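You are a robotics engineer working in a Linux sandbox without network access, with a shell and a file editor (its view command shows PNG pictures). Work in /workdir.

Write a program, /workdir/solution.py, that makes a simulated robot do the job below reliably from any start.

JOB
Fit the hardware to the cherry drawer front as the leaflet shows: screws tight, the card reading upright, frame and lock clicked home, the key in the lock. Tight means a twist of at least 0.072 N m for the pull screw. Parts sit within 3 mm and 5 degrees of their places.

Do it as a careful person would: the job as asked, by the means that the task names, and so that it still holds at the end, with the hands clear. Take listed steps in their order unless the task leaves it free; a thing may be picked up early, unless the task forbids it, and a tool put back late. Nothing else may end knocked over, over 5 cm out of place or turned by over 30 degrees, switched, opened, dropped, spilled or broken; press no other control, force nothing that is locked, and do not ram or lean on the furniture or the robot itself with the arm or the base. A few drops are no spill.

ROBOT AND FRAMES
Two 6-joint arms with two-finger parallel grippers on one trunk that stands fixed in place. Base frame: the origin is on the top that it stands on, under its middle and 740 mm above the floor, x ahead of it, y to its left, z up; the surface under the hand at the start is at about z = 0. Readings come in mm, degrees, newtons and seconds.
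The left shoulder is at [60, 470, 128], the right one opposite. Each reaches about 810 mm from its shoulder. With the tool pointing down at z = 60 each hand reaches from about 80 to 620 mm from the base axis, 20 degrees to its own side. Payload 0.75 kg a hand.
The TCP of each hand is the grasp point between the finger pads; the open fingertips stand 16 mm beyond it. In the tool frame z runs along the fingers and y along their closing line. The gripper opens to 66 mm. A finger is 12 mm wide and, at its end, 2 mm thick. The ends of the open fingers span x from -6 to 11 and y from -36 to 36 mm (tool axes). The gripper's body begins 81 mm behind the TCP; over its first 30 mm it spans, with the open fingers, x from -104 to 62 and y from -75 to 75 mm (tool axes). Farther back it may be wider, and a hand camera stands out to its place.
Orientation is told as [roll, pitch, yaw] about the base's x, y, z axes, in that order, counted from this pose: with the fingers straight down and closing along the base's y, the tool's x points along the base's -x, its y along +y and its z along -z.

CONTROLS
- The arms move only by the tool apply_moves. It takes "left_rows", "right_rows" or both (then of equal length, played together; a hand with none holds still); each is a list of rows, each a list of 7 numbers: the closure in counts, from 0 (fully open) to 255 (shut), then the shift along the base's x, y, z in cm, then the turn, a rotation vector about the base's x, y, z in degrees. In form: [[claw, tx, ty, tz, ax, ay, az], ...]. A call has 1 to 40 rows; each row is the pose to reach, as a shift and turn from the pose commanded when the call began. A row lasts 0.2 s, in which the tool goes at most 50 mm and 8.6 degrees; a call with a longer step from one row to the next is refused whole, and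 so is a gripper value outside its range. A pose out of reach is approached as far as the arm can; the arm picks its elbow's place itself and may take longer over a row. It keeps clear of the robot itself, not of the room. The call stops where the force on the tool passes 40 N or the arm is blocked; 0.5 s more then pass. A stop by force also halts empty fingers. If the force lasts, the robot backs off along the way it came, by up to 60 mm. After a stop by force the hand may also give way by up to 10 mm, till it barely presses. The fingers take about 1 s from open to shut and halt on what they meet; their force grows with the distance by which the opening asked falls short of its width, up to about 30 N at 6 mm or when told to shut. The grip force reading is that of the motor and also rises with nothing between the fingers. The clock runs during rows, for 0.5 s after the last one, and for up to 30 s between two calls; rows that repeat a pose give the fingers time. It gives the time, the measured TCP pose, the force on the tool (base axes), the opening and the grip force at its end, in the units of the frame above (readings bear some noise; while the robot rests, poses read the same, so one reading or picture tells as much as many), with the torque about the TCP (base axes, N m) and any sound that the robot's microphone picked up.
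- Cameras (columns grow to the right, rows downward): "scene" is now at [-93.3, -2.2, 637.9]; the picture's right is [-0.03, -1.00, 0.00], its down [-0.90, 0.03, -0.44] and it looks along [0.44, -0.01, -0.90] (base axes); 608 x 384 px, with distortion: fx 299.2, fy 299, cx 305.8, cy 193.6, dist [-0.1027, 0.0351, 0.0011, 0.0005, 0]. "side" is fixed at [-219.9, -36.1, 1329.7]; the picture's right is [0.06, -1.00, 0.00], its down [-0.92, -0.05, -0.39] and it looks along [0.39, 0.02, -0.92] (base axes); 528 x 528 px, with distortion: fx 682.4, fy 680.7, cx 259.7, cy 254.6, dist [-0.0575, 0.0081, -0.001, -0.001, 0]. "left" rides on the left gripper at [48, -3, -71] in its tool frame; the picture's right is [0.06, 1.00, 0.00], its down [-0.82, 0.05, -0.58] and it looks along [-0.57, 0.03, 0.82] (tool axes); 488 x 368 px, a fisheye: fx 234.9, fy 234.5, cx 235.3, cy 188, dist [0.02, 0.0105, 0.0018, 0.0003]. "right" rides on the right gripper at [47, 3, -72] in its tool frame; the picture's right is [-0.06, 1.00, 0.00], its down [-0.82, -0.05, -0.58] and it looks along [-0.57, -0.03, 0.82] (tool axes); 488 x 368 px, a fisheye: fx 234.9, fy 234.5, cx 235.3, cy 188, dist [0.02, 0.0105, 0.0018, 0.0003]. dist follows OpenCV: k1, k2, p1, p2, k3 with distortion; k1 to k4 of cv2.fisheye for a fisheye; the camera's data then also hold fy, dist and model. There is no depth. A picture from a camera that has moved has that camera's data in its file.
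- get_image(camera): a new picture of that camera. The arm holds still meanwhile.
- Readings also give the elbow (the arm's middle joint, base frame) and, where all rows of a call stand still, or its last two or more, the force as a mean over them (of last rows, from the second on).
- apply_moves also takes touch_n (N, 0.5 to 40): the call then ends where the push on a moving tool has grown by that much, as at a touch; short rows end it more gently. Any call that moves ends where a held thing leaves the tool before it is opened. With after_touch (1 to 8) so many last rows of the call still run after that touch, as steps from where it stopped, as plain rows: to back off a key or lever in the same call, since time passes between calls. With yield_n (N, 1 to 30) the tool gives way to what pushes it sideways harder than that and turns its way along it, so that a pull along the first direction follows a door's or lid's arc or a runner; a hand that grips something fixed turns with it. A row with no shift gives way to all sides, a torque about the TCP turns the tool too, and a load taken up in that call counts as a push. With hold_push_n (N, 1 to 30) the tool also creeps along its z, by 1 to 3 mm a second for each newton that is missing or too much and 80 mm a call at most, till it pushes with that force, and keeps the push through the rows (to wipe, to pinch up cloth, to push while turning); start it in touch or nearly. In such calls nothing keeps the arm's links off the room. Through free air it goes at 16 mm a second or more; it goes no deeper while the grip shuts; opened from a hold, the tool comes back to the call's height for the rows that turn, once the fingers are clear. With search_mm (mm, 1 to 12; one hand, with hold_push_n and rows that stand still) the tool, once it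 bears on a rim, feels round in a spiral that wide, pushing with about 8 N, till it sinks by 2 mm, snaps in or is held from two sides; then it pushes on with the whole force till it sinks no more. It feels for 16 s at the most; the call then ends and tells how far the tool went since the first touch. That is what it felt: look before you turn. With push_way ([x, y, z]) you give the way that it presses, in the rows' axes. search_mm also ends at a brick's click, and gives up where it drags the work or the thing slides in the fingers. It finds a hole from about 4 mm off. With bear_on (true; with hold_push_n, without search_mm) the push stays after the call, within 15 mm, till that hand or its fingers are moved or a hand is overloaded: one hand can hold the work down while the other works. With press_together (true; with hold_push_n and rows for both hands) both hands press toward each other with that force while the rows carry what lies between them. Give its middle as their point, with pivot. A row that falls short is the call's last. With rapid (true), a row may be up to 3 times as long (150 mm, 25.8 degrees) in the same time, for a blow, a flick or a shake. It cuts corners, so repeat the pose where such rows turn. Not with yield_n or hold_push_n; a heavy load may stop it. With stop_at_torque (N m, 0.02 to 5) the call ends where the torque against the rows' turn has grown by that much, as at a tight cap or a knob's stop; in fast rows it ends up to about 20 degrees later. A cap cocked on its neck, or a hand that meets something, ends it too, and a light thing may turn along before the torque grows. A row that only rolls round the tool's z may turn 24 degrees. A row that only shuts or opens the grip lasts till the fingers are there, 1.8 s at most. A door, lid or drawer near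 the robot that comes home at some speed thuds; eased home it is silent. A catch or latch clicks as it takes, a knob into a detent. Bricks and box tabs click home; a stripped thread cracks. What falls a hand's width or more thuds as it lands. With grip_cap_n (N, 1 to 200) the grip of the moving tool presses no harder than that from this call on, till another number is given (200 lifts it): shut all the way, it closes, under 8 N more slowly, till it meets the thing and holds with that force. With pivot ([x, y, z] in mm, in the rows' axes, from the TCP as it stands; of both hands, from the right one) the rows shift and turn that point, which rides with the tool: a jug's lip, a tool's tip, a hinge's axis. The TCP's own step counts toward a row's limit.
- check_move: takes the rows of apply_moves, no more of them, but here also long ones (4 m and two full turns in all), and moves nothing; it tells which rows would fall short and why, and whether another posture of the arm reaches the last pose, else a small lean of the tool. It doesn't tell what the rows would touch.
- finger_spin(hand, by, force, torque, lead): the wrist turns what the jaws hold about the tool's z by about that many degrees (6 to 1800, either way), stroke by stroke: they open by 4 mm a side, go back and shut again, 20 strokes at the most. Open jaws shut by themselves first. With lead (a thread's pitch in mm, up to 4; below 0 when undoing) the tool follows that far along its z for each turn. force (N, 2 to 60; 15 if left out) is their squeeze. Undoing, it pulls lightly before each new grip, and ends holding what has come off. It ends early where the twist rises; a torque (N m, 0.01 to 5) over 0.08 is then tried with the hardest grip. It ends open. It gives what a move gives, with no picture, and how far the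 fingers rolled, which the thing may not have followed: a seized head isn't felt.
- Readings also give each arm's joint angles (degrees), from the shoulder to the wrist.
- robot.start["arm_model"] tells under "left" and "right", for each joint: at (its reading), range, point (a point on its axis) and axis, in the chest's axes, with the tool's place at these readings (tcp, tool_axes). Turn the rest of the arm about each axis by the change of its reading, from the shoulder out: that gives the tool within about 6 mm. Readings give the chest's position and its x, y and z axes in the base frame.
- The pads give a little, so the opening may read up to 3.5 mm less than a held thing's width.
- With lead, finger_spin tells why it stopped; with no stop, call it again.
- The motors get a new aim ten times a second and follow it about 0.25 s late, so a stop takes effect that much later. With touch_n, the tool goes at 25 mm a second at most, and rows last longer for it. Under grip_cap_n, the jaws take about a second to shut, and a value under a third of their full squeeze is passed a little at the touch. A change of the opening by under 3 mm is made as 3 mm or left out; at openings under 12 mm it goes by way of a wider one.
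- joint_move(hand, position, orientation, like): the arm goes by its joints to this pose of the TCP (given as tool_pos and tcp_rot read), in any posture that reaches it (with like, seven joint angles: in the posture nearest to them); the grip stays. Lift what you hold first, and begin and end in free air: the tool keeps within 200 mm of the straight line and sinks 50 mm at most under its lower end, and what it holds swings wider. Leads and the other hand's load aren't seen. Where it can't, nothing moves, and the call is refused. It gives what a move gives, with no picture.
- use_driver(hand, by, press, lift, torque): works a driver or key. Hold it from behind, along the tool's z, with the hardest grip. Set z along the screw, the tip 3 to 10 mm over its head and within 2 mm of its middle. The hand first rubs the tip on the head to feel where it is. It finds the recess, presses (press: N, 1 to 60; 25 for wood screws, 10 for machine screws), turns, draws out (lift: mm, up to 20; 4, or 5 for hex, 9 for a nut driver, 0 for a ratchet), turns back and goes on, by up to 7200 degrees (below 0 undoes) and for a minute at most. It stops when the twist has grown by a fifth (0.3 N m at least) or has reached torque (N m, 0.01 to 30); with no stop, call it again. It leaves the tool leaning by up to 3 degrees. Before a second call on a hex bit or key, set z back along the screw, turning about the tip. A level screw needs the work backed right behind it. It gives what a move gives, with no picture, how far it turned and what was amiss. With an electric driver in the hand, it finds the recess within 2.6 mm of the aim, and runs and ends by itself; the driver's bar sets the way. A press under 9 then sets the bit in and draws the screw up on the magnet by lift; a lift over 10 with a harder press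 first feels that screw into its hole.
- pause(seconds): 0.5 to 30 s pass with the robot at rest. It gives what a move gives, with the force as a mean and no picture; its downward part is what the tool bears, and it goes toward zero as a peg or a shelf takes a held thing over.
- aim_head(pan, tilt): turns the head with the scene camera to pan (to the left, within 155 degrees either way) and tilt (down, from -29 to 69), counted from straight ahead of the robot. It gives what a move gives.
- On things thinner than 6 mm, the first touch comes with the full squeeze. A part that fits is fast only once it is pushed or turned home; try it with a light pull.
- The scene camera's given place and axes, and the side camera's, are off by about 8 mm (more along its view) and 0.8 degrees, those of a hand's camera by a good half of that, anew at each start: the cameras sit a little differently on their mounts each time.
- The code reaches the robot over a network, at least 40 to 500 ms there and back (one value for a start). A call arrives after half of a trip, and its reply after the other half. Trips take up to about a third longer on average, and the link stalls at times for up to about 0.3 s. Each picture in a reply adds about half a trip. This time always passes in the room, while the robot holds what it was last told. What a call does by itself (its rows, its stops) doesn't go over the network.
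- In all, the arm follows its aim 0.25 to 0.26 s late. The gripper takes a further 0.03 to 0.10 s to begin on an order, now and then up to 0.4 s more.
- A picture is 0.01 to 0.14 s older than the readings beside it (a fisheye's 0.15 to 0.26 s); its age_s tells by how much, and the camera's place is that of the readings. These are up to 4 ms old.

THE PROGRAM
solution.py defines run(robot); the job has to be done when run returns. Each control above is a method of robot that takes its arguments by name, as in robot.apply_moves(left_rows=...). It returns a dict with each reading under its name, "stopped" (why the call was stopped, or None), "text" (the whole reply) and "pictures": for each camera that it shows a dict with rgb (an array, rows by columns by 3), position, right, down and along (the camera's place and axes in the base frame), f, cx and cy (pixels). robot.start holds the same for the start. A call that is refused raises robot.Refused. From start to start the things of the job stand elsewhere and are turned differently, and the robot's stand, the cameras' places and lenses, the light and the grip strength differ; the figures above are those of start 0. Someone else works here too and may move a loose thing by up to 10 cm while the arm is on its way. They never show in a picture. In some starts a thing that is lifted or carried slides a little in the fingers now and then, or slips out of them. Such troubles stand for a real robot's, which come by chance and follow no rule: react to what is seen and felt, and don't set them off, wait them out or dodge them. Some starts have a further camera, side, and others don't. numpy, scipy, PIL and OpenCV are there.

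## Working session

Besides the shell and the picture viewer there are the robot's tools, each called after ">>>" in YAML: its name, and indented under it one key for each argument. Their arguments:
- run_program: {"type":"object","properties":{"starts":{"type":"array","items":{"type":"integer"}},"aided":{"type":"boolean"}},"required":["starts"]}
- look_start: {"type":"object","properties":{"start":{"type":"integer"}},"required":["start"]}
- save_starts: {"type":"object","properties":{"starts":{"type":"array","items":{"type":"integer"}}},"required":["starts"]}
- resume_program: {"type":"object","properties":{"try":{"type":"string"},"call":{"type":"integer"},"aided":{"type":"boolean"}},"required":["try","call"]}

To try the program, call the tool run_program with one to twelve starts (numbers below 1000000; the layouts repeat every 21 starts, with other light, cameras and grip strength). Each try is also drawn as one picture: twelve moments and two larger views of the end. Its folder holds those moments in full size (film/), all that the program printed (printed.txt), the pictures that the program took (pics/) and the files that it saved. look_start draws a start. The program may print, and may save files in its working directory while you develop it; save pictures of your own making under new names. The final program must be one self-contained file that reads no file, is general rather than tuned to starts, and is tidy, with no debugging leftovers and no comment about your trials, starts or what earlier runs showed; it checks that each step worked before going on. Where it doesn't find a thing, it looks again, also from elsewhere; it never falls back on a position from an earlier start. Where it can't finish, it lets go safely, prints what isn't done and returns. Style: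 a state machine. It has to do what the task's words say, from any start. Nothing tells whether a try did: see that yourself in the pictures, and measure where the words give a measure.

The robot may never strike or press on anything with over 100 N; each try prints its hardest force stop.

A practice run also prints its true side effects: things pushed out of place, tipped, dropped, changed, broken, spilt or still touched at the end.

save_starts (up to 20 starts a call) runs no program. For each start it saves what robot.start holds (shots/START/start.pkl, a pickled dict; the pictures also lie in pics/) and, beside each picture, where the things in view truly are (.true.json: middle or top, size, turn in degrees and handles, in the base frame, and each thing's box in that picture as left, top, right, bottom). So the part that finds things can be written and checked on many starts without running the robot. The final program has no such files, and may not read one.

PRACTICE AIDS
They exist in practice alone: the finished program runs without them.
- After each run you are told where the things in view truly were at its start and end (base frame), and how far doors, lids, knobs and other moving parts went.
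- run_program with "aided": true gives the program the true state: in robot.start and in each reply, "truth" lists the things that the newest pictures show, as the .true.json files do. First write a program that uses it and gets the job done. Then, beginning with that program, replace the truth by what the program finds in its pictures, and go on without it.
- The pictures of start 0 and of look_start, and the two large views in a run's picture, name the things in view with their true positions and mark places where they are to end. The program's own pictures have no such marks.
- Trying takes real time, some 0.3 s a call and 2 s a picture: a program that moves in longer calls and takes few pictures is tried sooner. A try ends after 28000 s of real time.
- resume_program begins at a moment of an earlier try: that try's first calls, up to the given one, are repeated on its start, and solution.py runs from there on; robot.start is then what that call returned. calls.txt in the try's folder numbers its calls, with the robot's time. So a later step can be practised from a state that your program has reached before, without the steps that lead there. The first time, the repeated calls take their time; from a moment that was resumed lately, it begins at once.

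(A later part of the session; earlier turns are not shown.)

>>> run_program:
  starts: [0,1,2,4,9,15]
  aided: true

```text
start 0: the program ran to its end; ended at 858 s after 586 calls; force stops 0; side effects: none; picture: runs/054_start0/film.png
truly, at the start (base frame, mm): cherry drawer front middle [232.0, -15.0, 10.0], turned -83.0 degrees; pull backplate middle [387.0, 289.0, 26.0], turned -88.0 degrees; drawer pull middle [503.0, 293.0, 31.0], turned -88.0 degrees; label card middle [183.0, -358.0, 31.0], turned -52.0 degrees; lock ring middle [328.0, 288.0, 26.0], turned -88.0 degrees; drawer key middle [331.0, 228.0, 25.0], turned -88.0 degrees; pull screw middle [234.0, -257.0, 32.0], turned -78.0 degrees; pull screw middle [273.0, -249.0, 32.0], turned -78.0 degrees; card frame middle [448.0, 291.0, 16.0], turned -88.0 degrees; drawer lock middle [326.0, 348.0, 16.0], turned -88.0 degrees; hardware board middle [413.0, 290.0, 14.0], turned -88.0 degrees; electric cross screwdriver middle [382.0, -285.0, 159.0], turned -99.0 degrees; way bar (green end pushed in: it drives in; red: o middle [377.0, -284.0, 108.0], slid to 5.0 (shut -5.0, open 5.0); electric cross screwdriver shaft middle [383.0, -285.0, 55.0], turned to -0.0 degrees (shut 0.0, open 360.0); screw block middle [253.0, -253.0, 15.0], turned -78.0 degrees; cross screwdriver middle [370.0, -367.0, 101.0], turned -99.0 degrees
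truly, at the end (base frame, mm): cherry drawer front middle [253.0, -1.0, 10.0], turned -5.0 degrees; pull backplate middle [249.0, -35.0, 20.0], turned -5.0 degrees; drawer pull middle [249.0, -35.0, 36.0], turned -5.0 degrees; label card middle [256.0, 31.0, 18.0], turned -6.0 degrees; lock ring middle [370.0, 20.0, 20.0], turned -7.0 degrees; drawer key middle [370.0, 20.0, 31.0], turned -5.0 degrees; pull screw middle [190.0, -29.0, 19.0], turned -10.0 degrees; pull screw middle [309.0, -41.0, 19.0], turned 165.0 degrees; card frame middle [256.0, 31.0, 19.0], turned -5.0 degrees; drawer lock middle [370.0, 20.0, 16.0], turned -7.0 degrees; cross screwdriver middle [369.0, -367.0, 101.0], turned -99.0 degrees; electric cross screwdriver middle [380.0, -282.0, 159.0], turned -99.0 degrees; way bar (green end pushed in: it drives in; red: o middle [376.0, -282.0, 108.0], slid to 5.0 (shut -5.0, open 5.0); card rest middle [183.0, -358.0, 15.0], turned -52.0 degrees; tool block middle [376.0, -327.0, 35.0], turned -99.0 degrees; screw block middle [253.0, -255.0, 15.0], turned -79.0 degrees
truly, parts that move: way bar (green end pushed in: it drives in; red: o slides from -5 (shut) to 5 (open) mm: 5 at the start, 5 to 5 on the way, 5 at the end; electric cross screwdriver shaft turns from 0 (shut) to 360 (open) degrees: -0 at the start, -5391.2 to -0 on the way, -5391.2 at the end
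TROUBLE press frame the frame did not snap home
Truth [262.  27.  74.] [('card frame', [256.0, 31.0, 19.0], -5.0, 0)]

start 1: the program ran to its end; ended at 463 s after 290 calls; force stops 0; side effects: hw drivers power is still touched; picture: runs/054_start1/film.png
truly, at the start (base frame, mm): cherry drawer front middle [230.0, -6.0, 10.0], turned -100.0 degrees; pull backplate middle [402.0, 297.0, 26.0], turned -87.0 degrees; drawer pull middle [518.0, 303.0, 31.0], turned -87.0 degrees; label card middle [285.0, -395.0, 31.0], turned -99.0 degrees; lock ring middle [343.0, 295.0, 26.0], turned -87.0 degrees; drawer key middle [347.0, 235.0, 25.0], turned -87.0 degrees; pull screw middle [193.0, -251.0, 32.0], turned -101.0 degrees; pull screw middle [232.0, -259.0, 32.0], turned -101.0 degrees; card frame middle [463.0, 300.0, 16.0], turned -87.0 degrees; drawer lock middle [341.0, 355.0, 16.0], turned -87.0 degrees; hardware board middle [428.0, 298.0, 14.0], turned -87.0 degrees; electric cross screwdriver middle [377.0, -309.0, 159.0], turned -89.0 degrees; screw block middle [213.0, -255.0, 15.0], turned -101.0 degrees; way bar (green end pushed in: it drives in; red: o middle [372.0, -309.0, 108.0], slid to 5.0 (shut -5.0, open 5.0); electric cross screwdriver shaft middle [378.0, -309.0, 55.0], turned to -0.0 degrees (shut 0.0, open 360.0); tool block middle [379.0, -351.0, 35.0], turned -89.0 degrees
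truly, at the end (base frame, mm): cherry drawer front middle [257.0, 0.0, 10.0], turned -4.0 degrees; pull backplate middle [254.0, -33.0, 20.0], turned -5.0 degrees; drawer pull middle [255.0, -34.0, 36.0], turned -5.0 degrees; label card middle [285.0, -395.0, 31.0], turned -99.0 degrees; lock ring middle [343.0, 295.0, 26.0], turned -87.0 degrees; drawer key middle [347.0, 235.0, 25.0], turned -87.0 degrees; pull screw middle [195.0, -29.0, 19.0], turned -17.0 degrees; pull screw middle [315.0, -38.0, 19.0], turned 157.0 degrees; card frame middle [463.0, 300.0, 16.0], turned -87.0 degrees; drawer lock middle [341.0, 355.0, 16.0], turned -87.0 degrees; electric cross screwdriver middle [312.0, -37.0, 232.0], turned -3.0 degrees; way bar (green end pushed in: it drives in; red: o middle [311.0, -42.0, 181.0], slid to 5.0 (shut -5.0, open 5.0); electric cross screwdriver shaft middle [312.0, -38.0, 128.0], turned to -4796.3 degrees (shut 0.0, open 360.0); hardware board middle [428.0, 298.0, 14.0], turned -87.0 degrees; screw block middle [210.0, -258.0, 15.0], turned -101.0 degrees; cross screwdriver middle [380.0, -392.0, 101.0], turned -89.0 degrees
truly, parts that move: way bar (green end pushed in: it drives in; red: o slides from -5 (shut) to 5 (open) mm: 5 at the start, 5 to 5 on the way, 5 at the end; electric cross screwdriver shaft turns from 0 (shut) to 360 (open) degrees: -0 at the start, -4796.3 to -0 on the way, -4796.3 at the end
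TROUBLE return_driver tightening the left arm was stopped: stopped in row 11 (left hand): the arm was blocked; the commanded pose is now the me
Truth [317. -41. 237.] [('cross screwdriver', [380.0, -392.0, 101.0], -89.0, 1), ('electric cross screwdriver', [312.0, -37.0, 232.0], -3.0, 1)]

start 2: the program ran to its end; ended at 858 s after 564 calls; force stops 0; side effects: none; picture: runs/054_start2/film.png
truly, at the start (base frame, mm): cherry drawer front middle [312.0, -54.0, 10.0], turned -99.0 degrees; pull backplate middle [349.0, 267.0, 26.0], turned -97.0 degrees; drawer pull middle [464.0, 254.0, 31.0], turned -97.0 degrees; label card middle [138.0, -329.0, 31.0], turned -53.0 degrees; lock ring middle [290.0, 273.0, 26.0], turned -97.0 degrees; drawer key middle [284.0, 214.0, 25.0], turned -97.0 degrees; pull screw middle [331.0, -298.0, 32.0], turned -106.0 degrees; pull screw middle [370.0, -310.0, 32.0], turned -106.0 degrees; card frame middle [409.0, 260.0, 16.0], turned -97.0 degrees; drawer lock middle [297.0, 333.0, 16.0], turned -97.0 degrees; hardware board middle [374.0, 264.0, 14.0], turned -97.0 degrees; electric cross screwdriver middle [520.0, -276.0, 159.0], turned -116.0 degrees; way bar (green end pushed in: it drives in; red: o middle [516.0, -274.0, 108.0], slid to 5.0 (shut -5.0, open 5.0); screw block middle [350.0, -304.0, 15.0], turned -106.0 degrees; cross screwdriver middle [485.0, -351.0, 101.0], turned -116.0 degrees; electric cross screwdriver shaft middle [521.0, -276.0, 55.0], turned to -0.0 degrees (shut 0.0, open 360.0)
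truly, at the end (base frame, mm): cherry drawer front middle [273.0, -17.0, 10.0], turned 4.0 degrees; pull backplate middle [276.0, -51.0, 20.0], turned 4.0 degrees; drawer pull middle [276.0, -51.0, 36.0], turned 4.0 degrees; label card middle [270.0, 16.0, 18.0], turned 4.0 degrees; lock ring middle [385.0, 24.0, 20.0], turned 3.0 degrees; drawer key middle [386.0, 24.0, 31.0], turned 4.0 degrees; pull screw middle [216.0, -55.0, 19.0], turned -29.0 degrees; pull screw middle [335.0, -46.0, 19.0], turned 147.0 degrees; card frame middle [271.0, 15.0, 19.0], turned 4.0 degrees; drawer lock middle [385.0, 23.0, 16.0], turned 4.0 degrees; cross screwdriver middle [485.0, -351.0, 101.0], turned -116.0 degrees; card rest middle [138.0, -329.0, 15.0], turned -53.0 degrees; screw block middle [350.0, -304.0, 15.0], turned -106.0 degrees; electric cross screwdriver middle [520.0, -275.0, 159.0], turned -109.0 degrees; hardware board middle [374.0, 264.0, 14.0], turned -97.0 degrees; way bar (green end pushed in: it drives in; red: o middle [516.0, -274.0, 108.0], slid to 5.0 (shut -5.0, open 5.0)
truly, parts that move: way bar (green end pushed in: it drives in; red: o slides from -5 (shut) to 5 (open) mm: 5 at the start, 5 to 5 on the way, 5 at the end; electric cross screwdriver shaft turns from 0 (shut) to 360 (open) degrees: -0 at the start, -5266.3 to 0.1 on the way, -5266.3 at the end

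start 4: the program ran to its end; ended at 1074 s after 575 calls; force stops 0; side effects: none; picture: runs/054_start4/film.png
truly, at the start (base frame, mm): cherry drawer front middle [262.0, -42.0, 10.0], turned -92.0 degrees; pull backplate middle [297.0, 278.0, 26.0], turned -58.0 degrees; drawer pull middle [396.0, 339.0, 31.0], turned -58.0 degrees; label card middle [188.0, -380.0, 31.0], turned -74.0 degrees; lock ring middle [247.0, 247.0, 26.0], turned -58.0 degrees; drawer key middle [279.0, 197.0, 25.0], turned -58.0 degrees; pull screw middle [245.0, -263.0, 32.0], turned -99.0 degrees; pull screw middle [284.0, -270.0, 32.0], turned -99.0 degrees; card frame middle [349.0, 310.0, 16.0], turned -58.0 degrees; drawer lock middle [215.0, 298.0, 16.0], turned -58.0 degrees; hardware board middle [319.0, 292.0, 14.0], turned -58.0 degrees; electric cross screwdriver middle [497.0, -235.0, 159.0], turned -123.0 degrees; way bar (green end pushed in: it drives in; red: o middle [493.0, -233.0, 108.0], slid to 5.0 (shut -5.0, open 5.0); electric cross screwdriver shaft middle [497.0, -235.0, 55.0], turned to -0.0 degrees (shut 0.0, open 360.0); cross screwdriver middle [452.0, -305.0, 101.0], turned -123.0 degrees; screw block middle [264.0, -266.0, 15.0], turned -99.0 degrees
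truly, at the end (base frame, mm): cherry drawer front middle [272.0, -8.0, 10.0], turned 1.0 degrees; pull backplate middle [273.0, -42.0, 20.0], turned 1.0 degrees; drawer pull middle [272.0, -42.0, 36.0], turned 1.0 degrees; label card middle [272.0, 24.0, 18.0], turned 1.0 degrees; lock ring middle [387.0, 26.0, 20.0], turned 1.0 degrees; drawer key middle [386.0, 26.0, 31.0], turned 0.0 degrees; pull screw middle [333.0, -41.0, 19.0], turned 152.0 degrees; card frame middle [272.0, 24.0, 19.0], turned 1.0 degrees; drawer lock middle [387.0, 26.0, 16.0], turned 1.0 degrees; card rest middle [188.0, -380.0, 15.0], turned -74.0 degrees; cross screwdriver middle [438.0, -306.0, 101.0], turned -109.0 degrees; hardware board middle [319.0, 292.0, 14.0], turned -58.0 degrees; screw block middle [265.0, -267.0, 15.0], turned -102.0 degrees; electric cross screwdriver middle [461.0, -226.0, 159.0], turned -33.0 degrees; way bar (green end pushed in: it drives in; red: o middle [459.0, -230.0, 108.0], slid to 5.0 (shut -5.0, open 5.0); tool block middle [450.0, -265.0, 35.0], turned -109.0 degrees
truly, parts that move: way bar (green end pushed in: it drives in; red: o slides from -5 (shut) to 5 (open) mm: 5 at the start, 5 to 5 on the way, 5 at the end; electric cross screwdriver shaft turns from 0 (shut) to 360 (open) degrees: -0 at the start, -5042.2 to -0 on the way, -5042.2 at the end

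start 9: the program ran to its end; ended at 928 s after 563 calls; force stops 0; side effects: none; picture: runs/054_start9/film.png
truly, at the start (base frame, mm): cherry drawer front middle [319.0, 46.0, 10.0], turned -87.0 degrees; pull backplate middle [402.0, 339.0, 26.0], turned -87.0 degrees; drawer pull middle [517.0, 346.0, 31.0], turned -87.0 degrees; label card middle [283.0, -262.0, 31.0], turned -115.0 degrees; lock ring middle [343.0, 335.0, 26.0], turned -87.0 degrees; drawer key middle [347.0, 276.0, 25.0], turned -87.0 degrees; pull screw middle [125.0, -170.0, 32.0], turned -113.0 degrees; pull screw middle [161.0, -186.0, 32.0], turned -113.0 degrees; card frame middle [463.0, 342.0, 16.0], turned -87.0 degrees; drawer lock middle [339.0, 395.0, 16.0], turned -87.0 degrees; electric cross screwdriver middle [395.0, -218.0, 159.0], turned -80.0 degrees; way bar (green end pushed in: it drives in; red: o middle [391.0, -219.0, 108.0], slid to 5.0 (shut -5.0, open 5.0); electric cross screwdriver shaft middle [396.0, -217.0, 55.0], turned to -0.0 degrees (shut 0.0, open 360.0); screw block middle [143.0, -178.0, 15.0], turned -113.0 degrees; card rest middle [283.0, -262.0, 15.0], turned -115.0 degrees; cross screwdriver middle [411.0, -300.0, 101.0], turned -80.0 degrees
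truly, at the end (base frame, mm): cherry drawer front middle [260.0, 2.0, 10.0], turned -3.0 degrees; pull backplate middle [258.0, -32.0, 20.0], turned -3.0 degrees; drawer pull middle [258.0, -33.0, 36.0], turned -3.0 degrees; label card middle [261.0, 33.0, 18.0], turned -3.0 degrees; lock ring middle [376.0, 28.0, 20.0], turned -4.0 degrees; drawer key middle [376.0, 29.0, 31.0], turned -3.0 degrees; pull screw middle [198.0, -29.0, 19.0], turned -74.0 degrees; pull screw middle [318.0, -35.0, 19.0], turned 134.0 degrees; card frame middle [434.0, 304.0, 23.0], turned -74.0 degrees; drawer lock middle [376.0, 28.0, 16.0], turned -3.0 degrees; cross screwdriver middle [411.0, -300.0, 101.0], turned -80.0 degrees; electric cross screwdriver middle [395.0, -219.0, 159.0], turned -77.0 degrees; way bar (green end pushed in: it drives in; red: o middle [390.0, -220.0, 108.0], slid to 5.0 (shut -5.0, open 5.0); card rest middle [283.0, -262.0, 15.0], turned -115.0 degrees; hardware board middle [427.0, 341.0, 14.0], turned -87.0 degrees; tool block middle [403.0, -259.0, 35.0], turned -80.0 degrees
truly, parts that move: way bar (green end pushed in: it drives in; red: o slides from -5 (shut) to 5 (open) mm: 5 at the start, 5 to 5 on the way, 5 at the end; electric cross screwdriver shaft turns from 0 (shut) to 360 (open) degrees: -0 at the start, -5913.7 to 0.2 on the way, -5913.7 at the end
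TROUBLE carry frame the left arm was stopped: stopped in row 6 (left hand): the held thing left the tool; the commanded pose is no
Truth [413. 265.  92.] [('card frame', [434.0, 303.0, 23.0], -74.0, 17)]

start 15: the program ran to its end; ended at 399 s after 240 calls; force stops 0; side effects: hw drivers power is still touched; picture: runs/054_start15/film.png
truly, at the start (base frame, mm): cherry drawer front middle [318.0, -34.0, 10.0], turned -101.0 degrees; pull backplate middle [287.0, 280.0, 26.0], turned -82.0 degrees; drawer pull middle [402.0, 296.0, 31.0], turned -82.0 degrees; label card middle [176.0, -376.0, 31.0], turned -67.0 degrees; lock ring middle [229.0, 272.0, 26.0], turned -82.0 degrees; drawer key middle [238.0, 213.0, 25.0], turned -82.0 degrees; pull screw middle [235.0, -265.0, 32.0], turned -101.0 degrees; pull screw middle [274.0, -273.0, 32.0], turned -101.0 degrees; card frame middle [348.0, 289.0, 16.0], turned -82.0 degrees; drawer lock middle [221.0, 332.0, 16.0], turned -82.0 degrees; hardware board middle [313.0, 284.0, 14.0], turned -82.0 degrees; electric cross screwdriver middle [430.0, -343.0, 159.0], turned -107.0 degrees; screw block middle [255.0, -269.0, 15.0], turned -101.0 degrees; way bar (green end pushed in: it drives in; red: o middle [425.0, -341.0, 108.0], slid to 5.0 (shut -5.0, open 5.0); drawer front leaflet middle [661.0, -48.0, 133.0], turned -105.0 degrees; electric cross screwdriver shaft middle [431.0, -342.0, 55.0], turned to -0.0 degrees (shut 0.0, open 360.0)
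truly, at the end (base frame, mm): cherry drawer front middle [275.0, -14.0, 10.0], turned 4.0 degrees; pull backplate middle [277.0, -48.0, 21.0], turned 4.0 degrees; drawer pull middle [278.0, -48.0, 37.0], turned 4.0 degrees; label card middle [176.0, -376.0, 31.0], turned -67.0 degrees; lock ring middle [229.0, 272.0, 26.0], turned -82.0 degrees; drawer key middle [238.0, 213.0, 25.0], turned -82.0 degrees; pull screw middle [218.0, -53.0, 24.0], turned -140.0 degrees; pull screw middle [338.0, -44.0, 24.0], turned 34.0 degrees; card frame middle [348.0, 289.0, 16.0], turned -82.0 degrees; drawer lock middle [221.0, 332.0, 16.0], turned -82.0 degrees; electric cross screwdriver middle [206.0, -63.0, 194.0], turned 5.0 degrees; way bar (green end pushed in: it drives in; red: o middle [209.0, -66.0, 143.0], slid to 5.0 (shut -5.0, open 5.0); electric cross screwdriver shaft middle [211.0, -59.0, 90.0], turned to 0.8 degrees (shut 0.0, open 360.0); hardware board middle [313.0, 284.0, 14.0], turned -82.0 degrees; screw block middle [253.0, -271.0, 15.0], turned -100.0 degrees; card rest middle [176.0, -376.0, 15.0], turned -67.0 degrees
truly, parts that move: way bar (green end pushed in: it drives in; red: o slides from -5 (shut) to 5 (open) mm: 5 at the start, 5 to 5 on the way, 5 at the end; electric cross screwdriver shaft turns from 0 (shut) to 360 (open) degrees: -0 at the start, -0 to 0.8 on the way, 0.8 at the end
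TROUBLE aim_bit tightening the front is not where it was
Truth [202. -65. 210.] [('cross screwdriver', [407.0, -423.0, 101.0], -107.0, 1), ('electric cross screwdriver', [206.0, -63.0, 194.0], 5.0, 4)]
```

```bash
cd /workdir
python3 dev/lg.py 54 start=4 part='(fetch|return)_driver' all=2 w=200 | cut -c1-190; python3 dev/lg.py 54 start=15 part='aim_bit' all=2 w=200 lean=1;  python3 dev/lg.py 54 start=1 part='return_driver' all=2 w=400
```

```text
##### s/054_start4
=== fetch_driver tightening @195 t=370.8
196 379.8 mv [] r [238.8 -421.9 279.7] [2.1 2.5 25.6] F[9.9 2.6 7.0] w65.9 g0.1
197 382.9 mv [] r [237.2 -468.2 281.7] [0.5 3.1 0.2] F[6.3 0.5 4.5] w65.9 g0.0
198 386.5 mv [] r [461.3 -276.6 294.0] [-1.3 3.3 -35.0] F[-8.0 -4.0 -5.2] w65.9 g0.1
 fit202 locate match 0.70 d [ 1.41 -1.83 1.79] [-0.02 0.12 -0.57] at [ 495.56 -235.92 1.79] yaw -117.57 tilt [-0.04 -0.11]
 fit203 locate match 0.77 d [ 0.68 0.06 -0.11] [ 0.07 -0.26 0.06] at [ 495.51 -236.32 1.57] yaw -117.52 tilt [-0.28 -0.38]
200 390.4 mv [] r [495.2 -237.7 256.4] [-0.5 2.8 -27.5] F[17.8 9.8 10.8] w65.9 g0.1
 fit204 locate match 0.75 d [ 0.87 0.9 -2.52] [-0.15 -0.07 0.23] at [ 499.8 -242.24 -1.38] yaw -117.29 tilt [ 0.17 -0.01]
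 fit205 fetch_driver match 1.00 d [-0.01 0.04 -0.23] [-0.02 0.01 -0.27] at [ 500.58 -242.28 4.41] yaw -117.56 tilt [ 0.01 -0.02]
202 394.0 mv [] r [501.6 -242.0 201.3] [-1.4 3.7 -27.7] F[21.1 9.5 8.1] w65.9 g0.1
203 395.7 mv [] r [501.0 -242.6 202.0] [-1.5 3.7 -27.7] F[14.8 7.9 5.6] w65.9 g0.2
204 397.4 mv [] r [500.6 -242.1 203.4] [-1.4 3.7 -27.7] F[-6.9 -3.2 -7.5] w65.9 g0.1
205 399.1 mv [] r [502.5 -242.4 203.4] [-1.2 3.1 -27.7] F[11.8 5.8 4.7] w65.9 g0.1
206 401.4 mv [] r [501.0 -243.2 210.1] [-1.3 3.2 -27.7] F[19.1 9.4 7.4] w65.9 g0.0
 fit206 locate match 0.73 d [-1.23 -0.98 1.2 ] [-0.12 0.11 -0.72] at [ 499.55 -242.06 -0.16] yaw -118.00 tilt [ 0.05 -0.16]
 fit207 fetch_driver match 1.00 d [-0.11 0.06 -0.05] [ 0. 0.03 -2.28] at [ 499.84 -242.56 5.79] yaw -118.28 tilt [-0.02 -0.02]
208 404.8 mv [] r [499.5 -241.8 163.9] [-0.9 3.7 -28.5] F[12.3 6.9 2.5] w65.9 g0.1
209 407.1 mv [] r [498.9 -241.8 171.6] [-0.9 3.9 -28.5] F[-6.6 -2.8 -4.5] w65.9 g0.0
210 409.2 mv [] r [498.6 -242.6 172.8] [-1.0 4.0 -28.6] F[-11.1 -5.0 -7.0] w65.9 g0.1
211 411.5 mv [] r [499.3 -242.2 170.8] [-0.8 3.8 -28.6] F[-0.4 -0.3 -2.0] w65.9 g0.1
212 413.3 mv [('grip_cap_n' 200)] r [499.1 -242.2 171.0] [-0.9 3.8 -28.5] F[3.3 1.3 -0.3] w41.6 g33.1
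 fit208 feel_driver match 0.79 d [0.38 1.25 0.07] [ 0.45 0.13 -4.42] at [ 501.64 -243.96 5.86] yaw -122.70 tilt [-0.47 0.09]
> driver [ -4.6 0.4 165.1 ]
 fit209 locate match 0.86 d [-0.27 0.54 1.36] [-0.05 -0.01 -0.33] at [ 499.01 -241.94 1.2 ] yaw -118.33 tilt [ 0.05 -0.01]
> docked [0.5 3.2 4.6] [ 0.1 -0.5]
214 416.8 mv [] r [499.7 -242.8 258.2] [-0.6 3.3 -28.3] F[-1.5 -0.5 -5.0] w41.6 g33.2
=== return_driver tightening @274 t=534.5
275 543.5 mv [] l [236.8 467.0 283.7] [0.3 0.6 -0.1] F[3.3 0.6 2.7] w65.5 g0.0
 fit246 feel_driver match 0.74 d [ 0.22 -4.63 0.02] [-1.56 -0.21 2.68] at [333.79 -45.53 74.94] yaw 10.25 tilt [-0.2 0.52]
> driver [ -0.0 0.5 165.1]
277 551.5 mv [] r [498.7 -242.2 260.2] [-1.5 2.2 -31.4] F[10.0 5.8 5.1] w41.6 g32.8
 fit247 feel_driver match 0.83 d [-0.82 -4.73 0.1 ] [-1.59 0.41 -2.06] at [ 502.82 -241.1 95.19] yaw -127.66 tilt [-0.91 -1.21]
> driver [ -1. 1.5 165.0]
 fit248 locate match 0.86 d [ 2.67 0.71 -0.61] [ 0.01 -0.01 0.79] at [ 501.37 -239.39 0.59] yaw -117.54 tilt [-0.01 0.01]
279 554.5 mv [] r [497.5 -236.6 251.0] [-2.1 2.0 -25.0] F[1.8 2.2 -1.4] w41.6 g33.1
280 557.0 mv [] r [499.4 -239.3 250.5] [-2.0 2.0 -25.0] F[11.3 6.7 6.3] w41.6 g32.8
281 559.5 mv [] r [499.7 -239.5 250.3] [-2.0 2.0 -25.0] F[-4.7 -2.9 -4.6] w41.6 g32.5
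282 561.8 mv [] r [499.9 -239.3 250.0] [-2.0 1.9 -25.0] F[1.1 0.0 -1.9] w41.6 g33.0
 fit249 feel_driver match 0.82 d [-0.84 -3.49 0.1 ] [-1.49 0.42 -2.03] at [ 504.39 -240.61 85. ] yaw -121.25 tilt [-0.95 -0.3 ]
> driver [ -1.2 1.5 165.0]
 fit250 locate match 0.77 d [-0.34 0.11 -0.56] [0.02 0. 0.42] at [ 501.6 -239.09 0.03] yaw -117.11 tilt [-0.02 0.01]
> dock [-0.1 -0.4 -4.3 ]
284 564.4 mv [] r [501.5 -238.1 238.8] [-2.7 1.8 -25.2] F[17.3 9.1 8.0] w41.6 g32.6
285 566.3 mv [] r [500.7 -238.5 238.9] [-3.0 2.0 -25.2] F[0.0 1.0 -5.1] w41.6 g33.0
286 568.2 mv [] r [500.6 -238.1 239.3] [-2.9 2.0 -25.1] F[-13.1 -6.6 -14.9] w41.6 g32.8
 fit251 feel_driver match 0.80 d [ 0.65 -3.56 0.1 ] [-1.47 -0.18 -2.34] at [ 502.88 -242.87 74.31] yaw -121.68 tilt [-0.18 0.99]
> driver [ -1.0 0.0 165.0]
 fit252 locate match 0.84 d [-0.06 0.76 0.2 ] [-0.05 0.01 -0.64] at [ 500.89 -238.66 0.23] yaw -117.75 tilt [ 0.04 -0.03]
> dock [0.7 2.1 0.5]
288 570.8 mv [] r [501.6 -238.0 219.0] [-2.7 2.6 -25.6] F[23.9 13.1 8.9] w41.6 g32.7
289 573.4 mv [] r [501.2 -238.0 220.1] [-2.7 2.6 -25.7] F[-8.6 -5.8 -12.6] w41.6 g33.4
290 575.8 mv [] r [501.2 -237.9 222.2] [-2.5 2.5 -25.6] F[-8.9 -4.9 -11.2] w41.6 g32.5
291 577.9 mv [] r [500.3 -237.3 227.3] [-2.3 2.3 -25.6] F[5.0 2.4 -1.3] w41.6 g33.0
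 fit253 feel_driver match 0.79 d [ 0.74 -3.68 0.08] [-1.45 -0.23 -1.48] at [ 502.48 -240.18 62.25] yaw -121.31 tilt [-0.19 0.38]
> driver [ -0.9 0. 165.0]
 fit254 locate match 0.79 d [-0.07 -0.7 -0.52] [-0.03 -0. -0.06] at [ 500.48 -238.41 -0.29] yaw -117.82 tilt [ 0.02 -0.01]
> dock [ 0.6 -0.2 -2.8]
293 581.2 mv [] r [500.2 -239.3 170.8] [-2.3 2.2 -26.6] F[4.0 1.2 -1.0] w41.6 g32.7
294 583.2 mv [] r [500.7 -239.8 171.0] [-2.0 2.4 -26.3] F[-4.4 -0.9 -6.2] w41.6 g33.3
295 585.3 mv [] r [500.7 -239.7 170.9] [-2.0 2.4 -26.3] F[1.0 0.5 -0.8] w41.6 g33.2
> dock [ 0.1 1.1 -1.4]
296 587.1 mv [] r [501.4 -239.9 170.8] [-1.9 2.3 -26.5] F[7.5 4.6 2.0] w65.5 g0.0
297 589.9 mv [] r [499.3 -241.7 257.3] [-2.1 2.3 -26.4] F[14.4 7.1 7.5] w65.5 g0.0
##### /054_start15
=== aim_bit tightening @230 t=378.8
231 384.7 mv [] r [213.6 -49.4 250.1] [1.8 -4.9 91.0] F[-3.5 -8.8 -11.3] w41.6 g32.4
 fit239 feel_driver match 0.71 d [ 0.04 -1.06 0. ] [-0.02 -0. -0.09] at [213. -48.46 85.16] yaw 0.77 tilt [ 0.22 -0.01]
> driver [ -0.3 0.4 164.9]
 fit240 locate match 0.61 d [-0.35 0.92 -8.33] [-0.14 0.49 1.23] at [259.21 -30.07 0.49] yaw 2.03 tilt [0.49 0.15]
> lean [-4.5 -2.3 0.0]
233 387.1 mv [] r [202.5 -64.8 210.5] [1.9 -4.5 92.3] F[4.8 14.7 3.7] w41.6 g32.8
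 fit241 feel_driver match 0.71 d [ 0.03 -1.06 0. ] [-0.02 0. -0.09] at [202.73 -64.72 45.56] yaw 2.05 tilt [-0.08 0.28]
> driver [ -0.3 0.5 164.9]
235 393.4 mv [] l [168.1 15.6 58.8] [4.0 -29.9 -56.7] F[1.3 0.9 -0.1] w65.8 g0.1
 fit242 locate match 0.80 d [ 3.71 14.37 3.53] [-1.97 2.64 -6.76] at [266.43 -30.73 -1.08] yaw 4.22 tilt [2.36 2.3 ]
> lean [1.7 1.4 0.0]
237 397.6 mv [] l [249.0 19.4 62.7] [1.7 -29.0 -114.4] F[-1.1 2.2 -0.6] w65.8 g0.1
 fit243 locate match 0.34 d [-2.8 -1.44 -2.83] [ 0. -0.09 0.15] at [278.93 0.99 -1.62] yaw 4.33 tilt [-0.09 -0.01]
> TROUBLE aim_bit tightening the front is not where it was
 fit244 _st match 0.71 d [3.67 0.77 0.16] [-1.76 2.52 -0.61] at [264.98 -28.5 1.1 ] yaw 1.46 tilt [2.46 1.84]
> Truth [202. -65. 210.] [('cross screwdriver' [407.0 -423.0 101.0] -107.0 1) ('electric cross screwdriver' [206.0 -63.0 194.0] 5.0 4)]
real 611 s
##### s/054_start1
=== return_driver tightening @287 t=460.1
288 462.9 mv [] l [299.7 107.7 210.7] [-1.1 -9.0 -121.7] F[-2.0 3.0 2.2] w65.6 g0.0 stopped in row 11 (left hand): the arm was blocked; the commanded pose is now the measured one ['the left wrist leant on something up to 12 N' 'stops so far: 1' 'stopped in row 11 (left hand): the arm was blocked; the commanded pose is now the measured one']
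> TROUBLE return_driver tightening the left arm was stopped: stopped in row 11 (left hand): the arm was blocked; the commanded pose is now the me
 fit294 _st match 0.68 d [ 1.97 -2.49 -2.94] [ 0.1 -0.1 -0.99] at [262.3 -5.53 -4.41] yaw -3.42 tilt [-0.1 -0.1]
> Truth [317. -41. 237.] [('cross screwdriver' [380.0 -392.0 101.0] -89.0 1) ('electric cross screwdriver' [312.0 -37.0 232.0] -3.0 1)]
real 732 s
```

```bash
cd /workdir && ls && wc -l src/*.py dev/*.py
```

```text
build.py
dev
pics
runs
shots
solution.py
src
start0
    62 src/10_geom.py
    61 src/20_camera.py
   121 src/25_edges.py
    74 src/30_survey.py
    49 src/40_models.py
   127 src/45_parts.py
   280 src/50_arm.py
    49 src/60_turn.py
   505 src/70_job.py
    32 dev/base0.py
    23 dev/clear.py
    16 dev/eye.py
    27 dev/fr.py
    25 dev/fr2.py
     7 dev/fr3.py
     7 dev/fr4.py
    18 dev/g1.py
    49 dev/g2.py
    12 dev/g3.py
    38 dev/g4.py
    16 dev/id.py
    25 dev/id10.py
    13 dev/id11.py
    10 dev/id12.py
     8 dev/id13.py
    36 dev/id14.py
    18 dev/id2.py
    23 dev/id3.py
    12 dev/id4.py
    21 dev/id5.py
    14 dev/id6.py
    21 dev/id7.py
    15 dev/id8.py
     9 dev/id9.py
    16 dev/kin.py
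    35 dev/lay.py
    23 dev/lg.py
    65 dev/lib.py
    20 dev/mock.py
    11 dev/mont.py
    11 dev/nj.py
    16 dev/plot.py
     9 dev/show.py
    16 dev/slide.py
   135 dev/vis0.py
    69 dev/wrap.py
  2249 total
```

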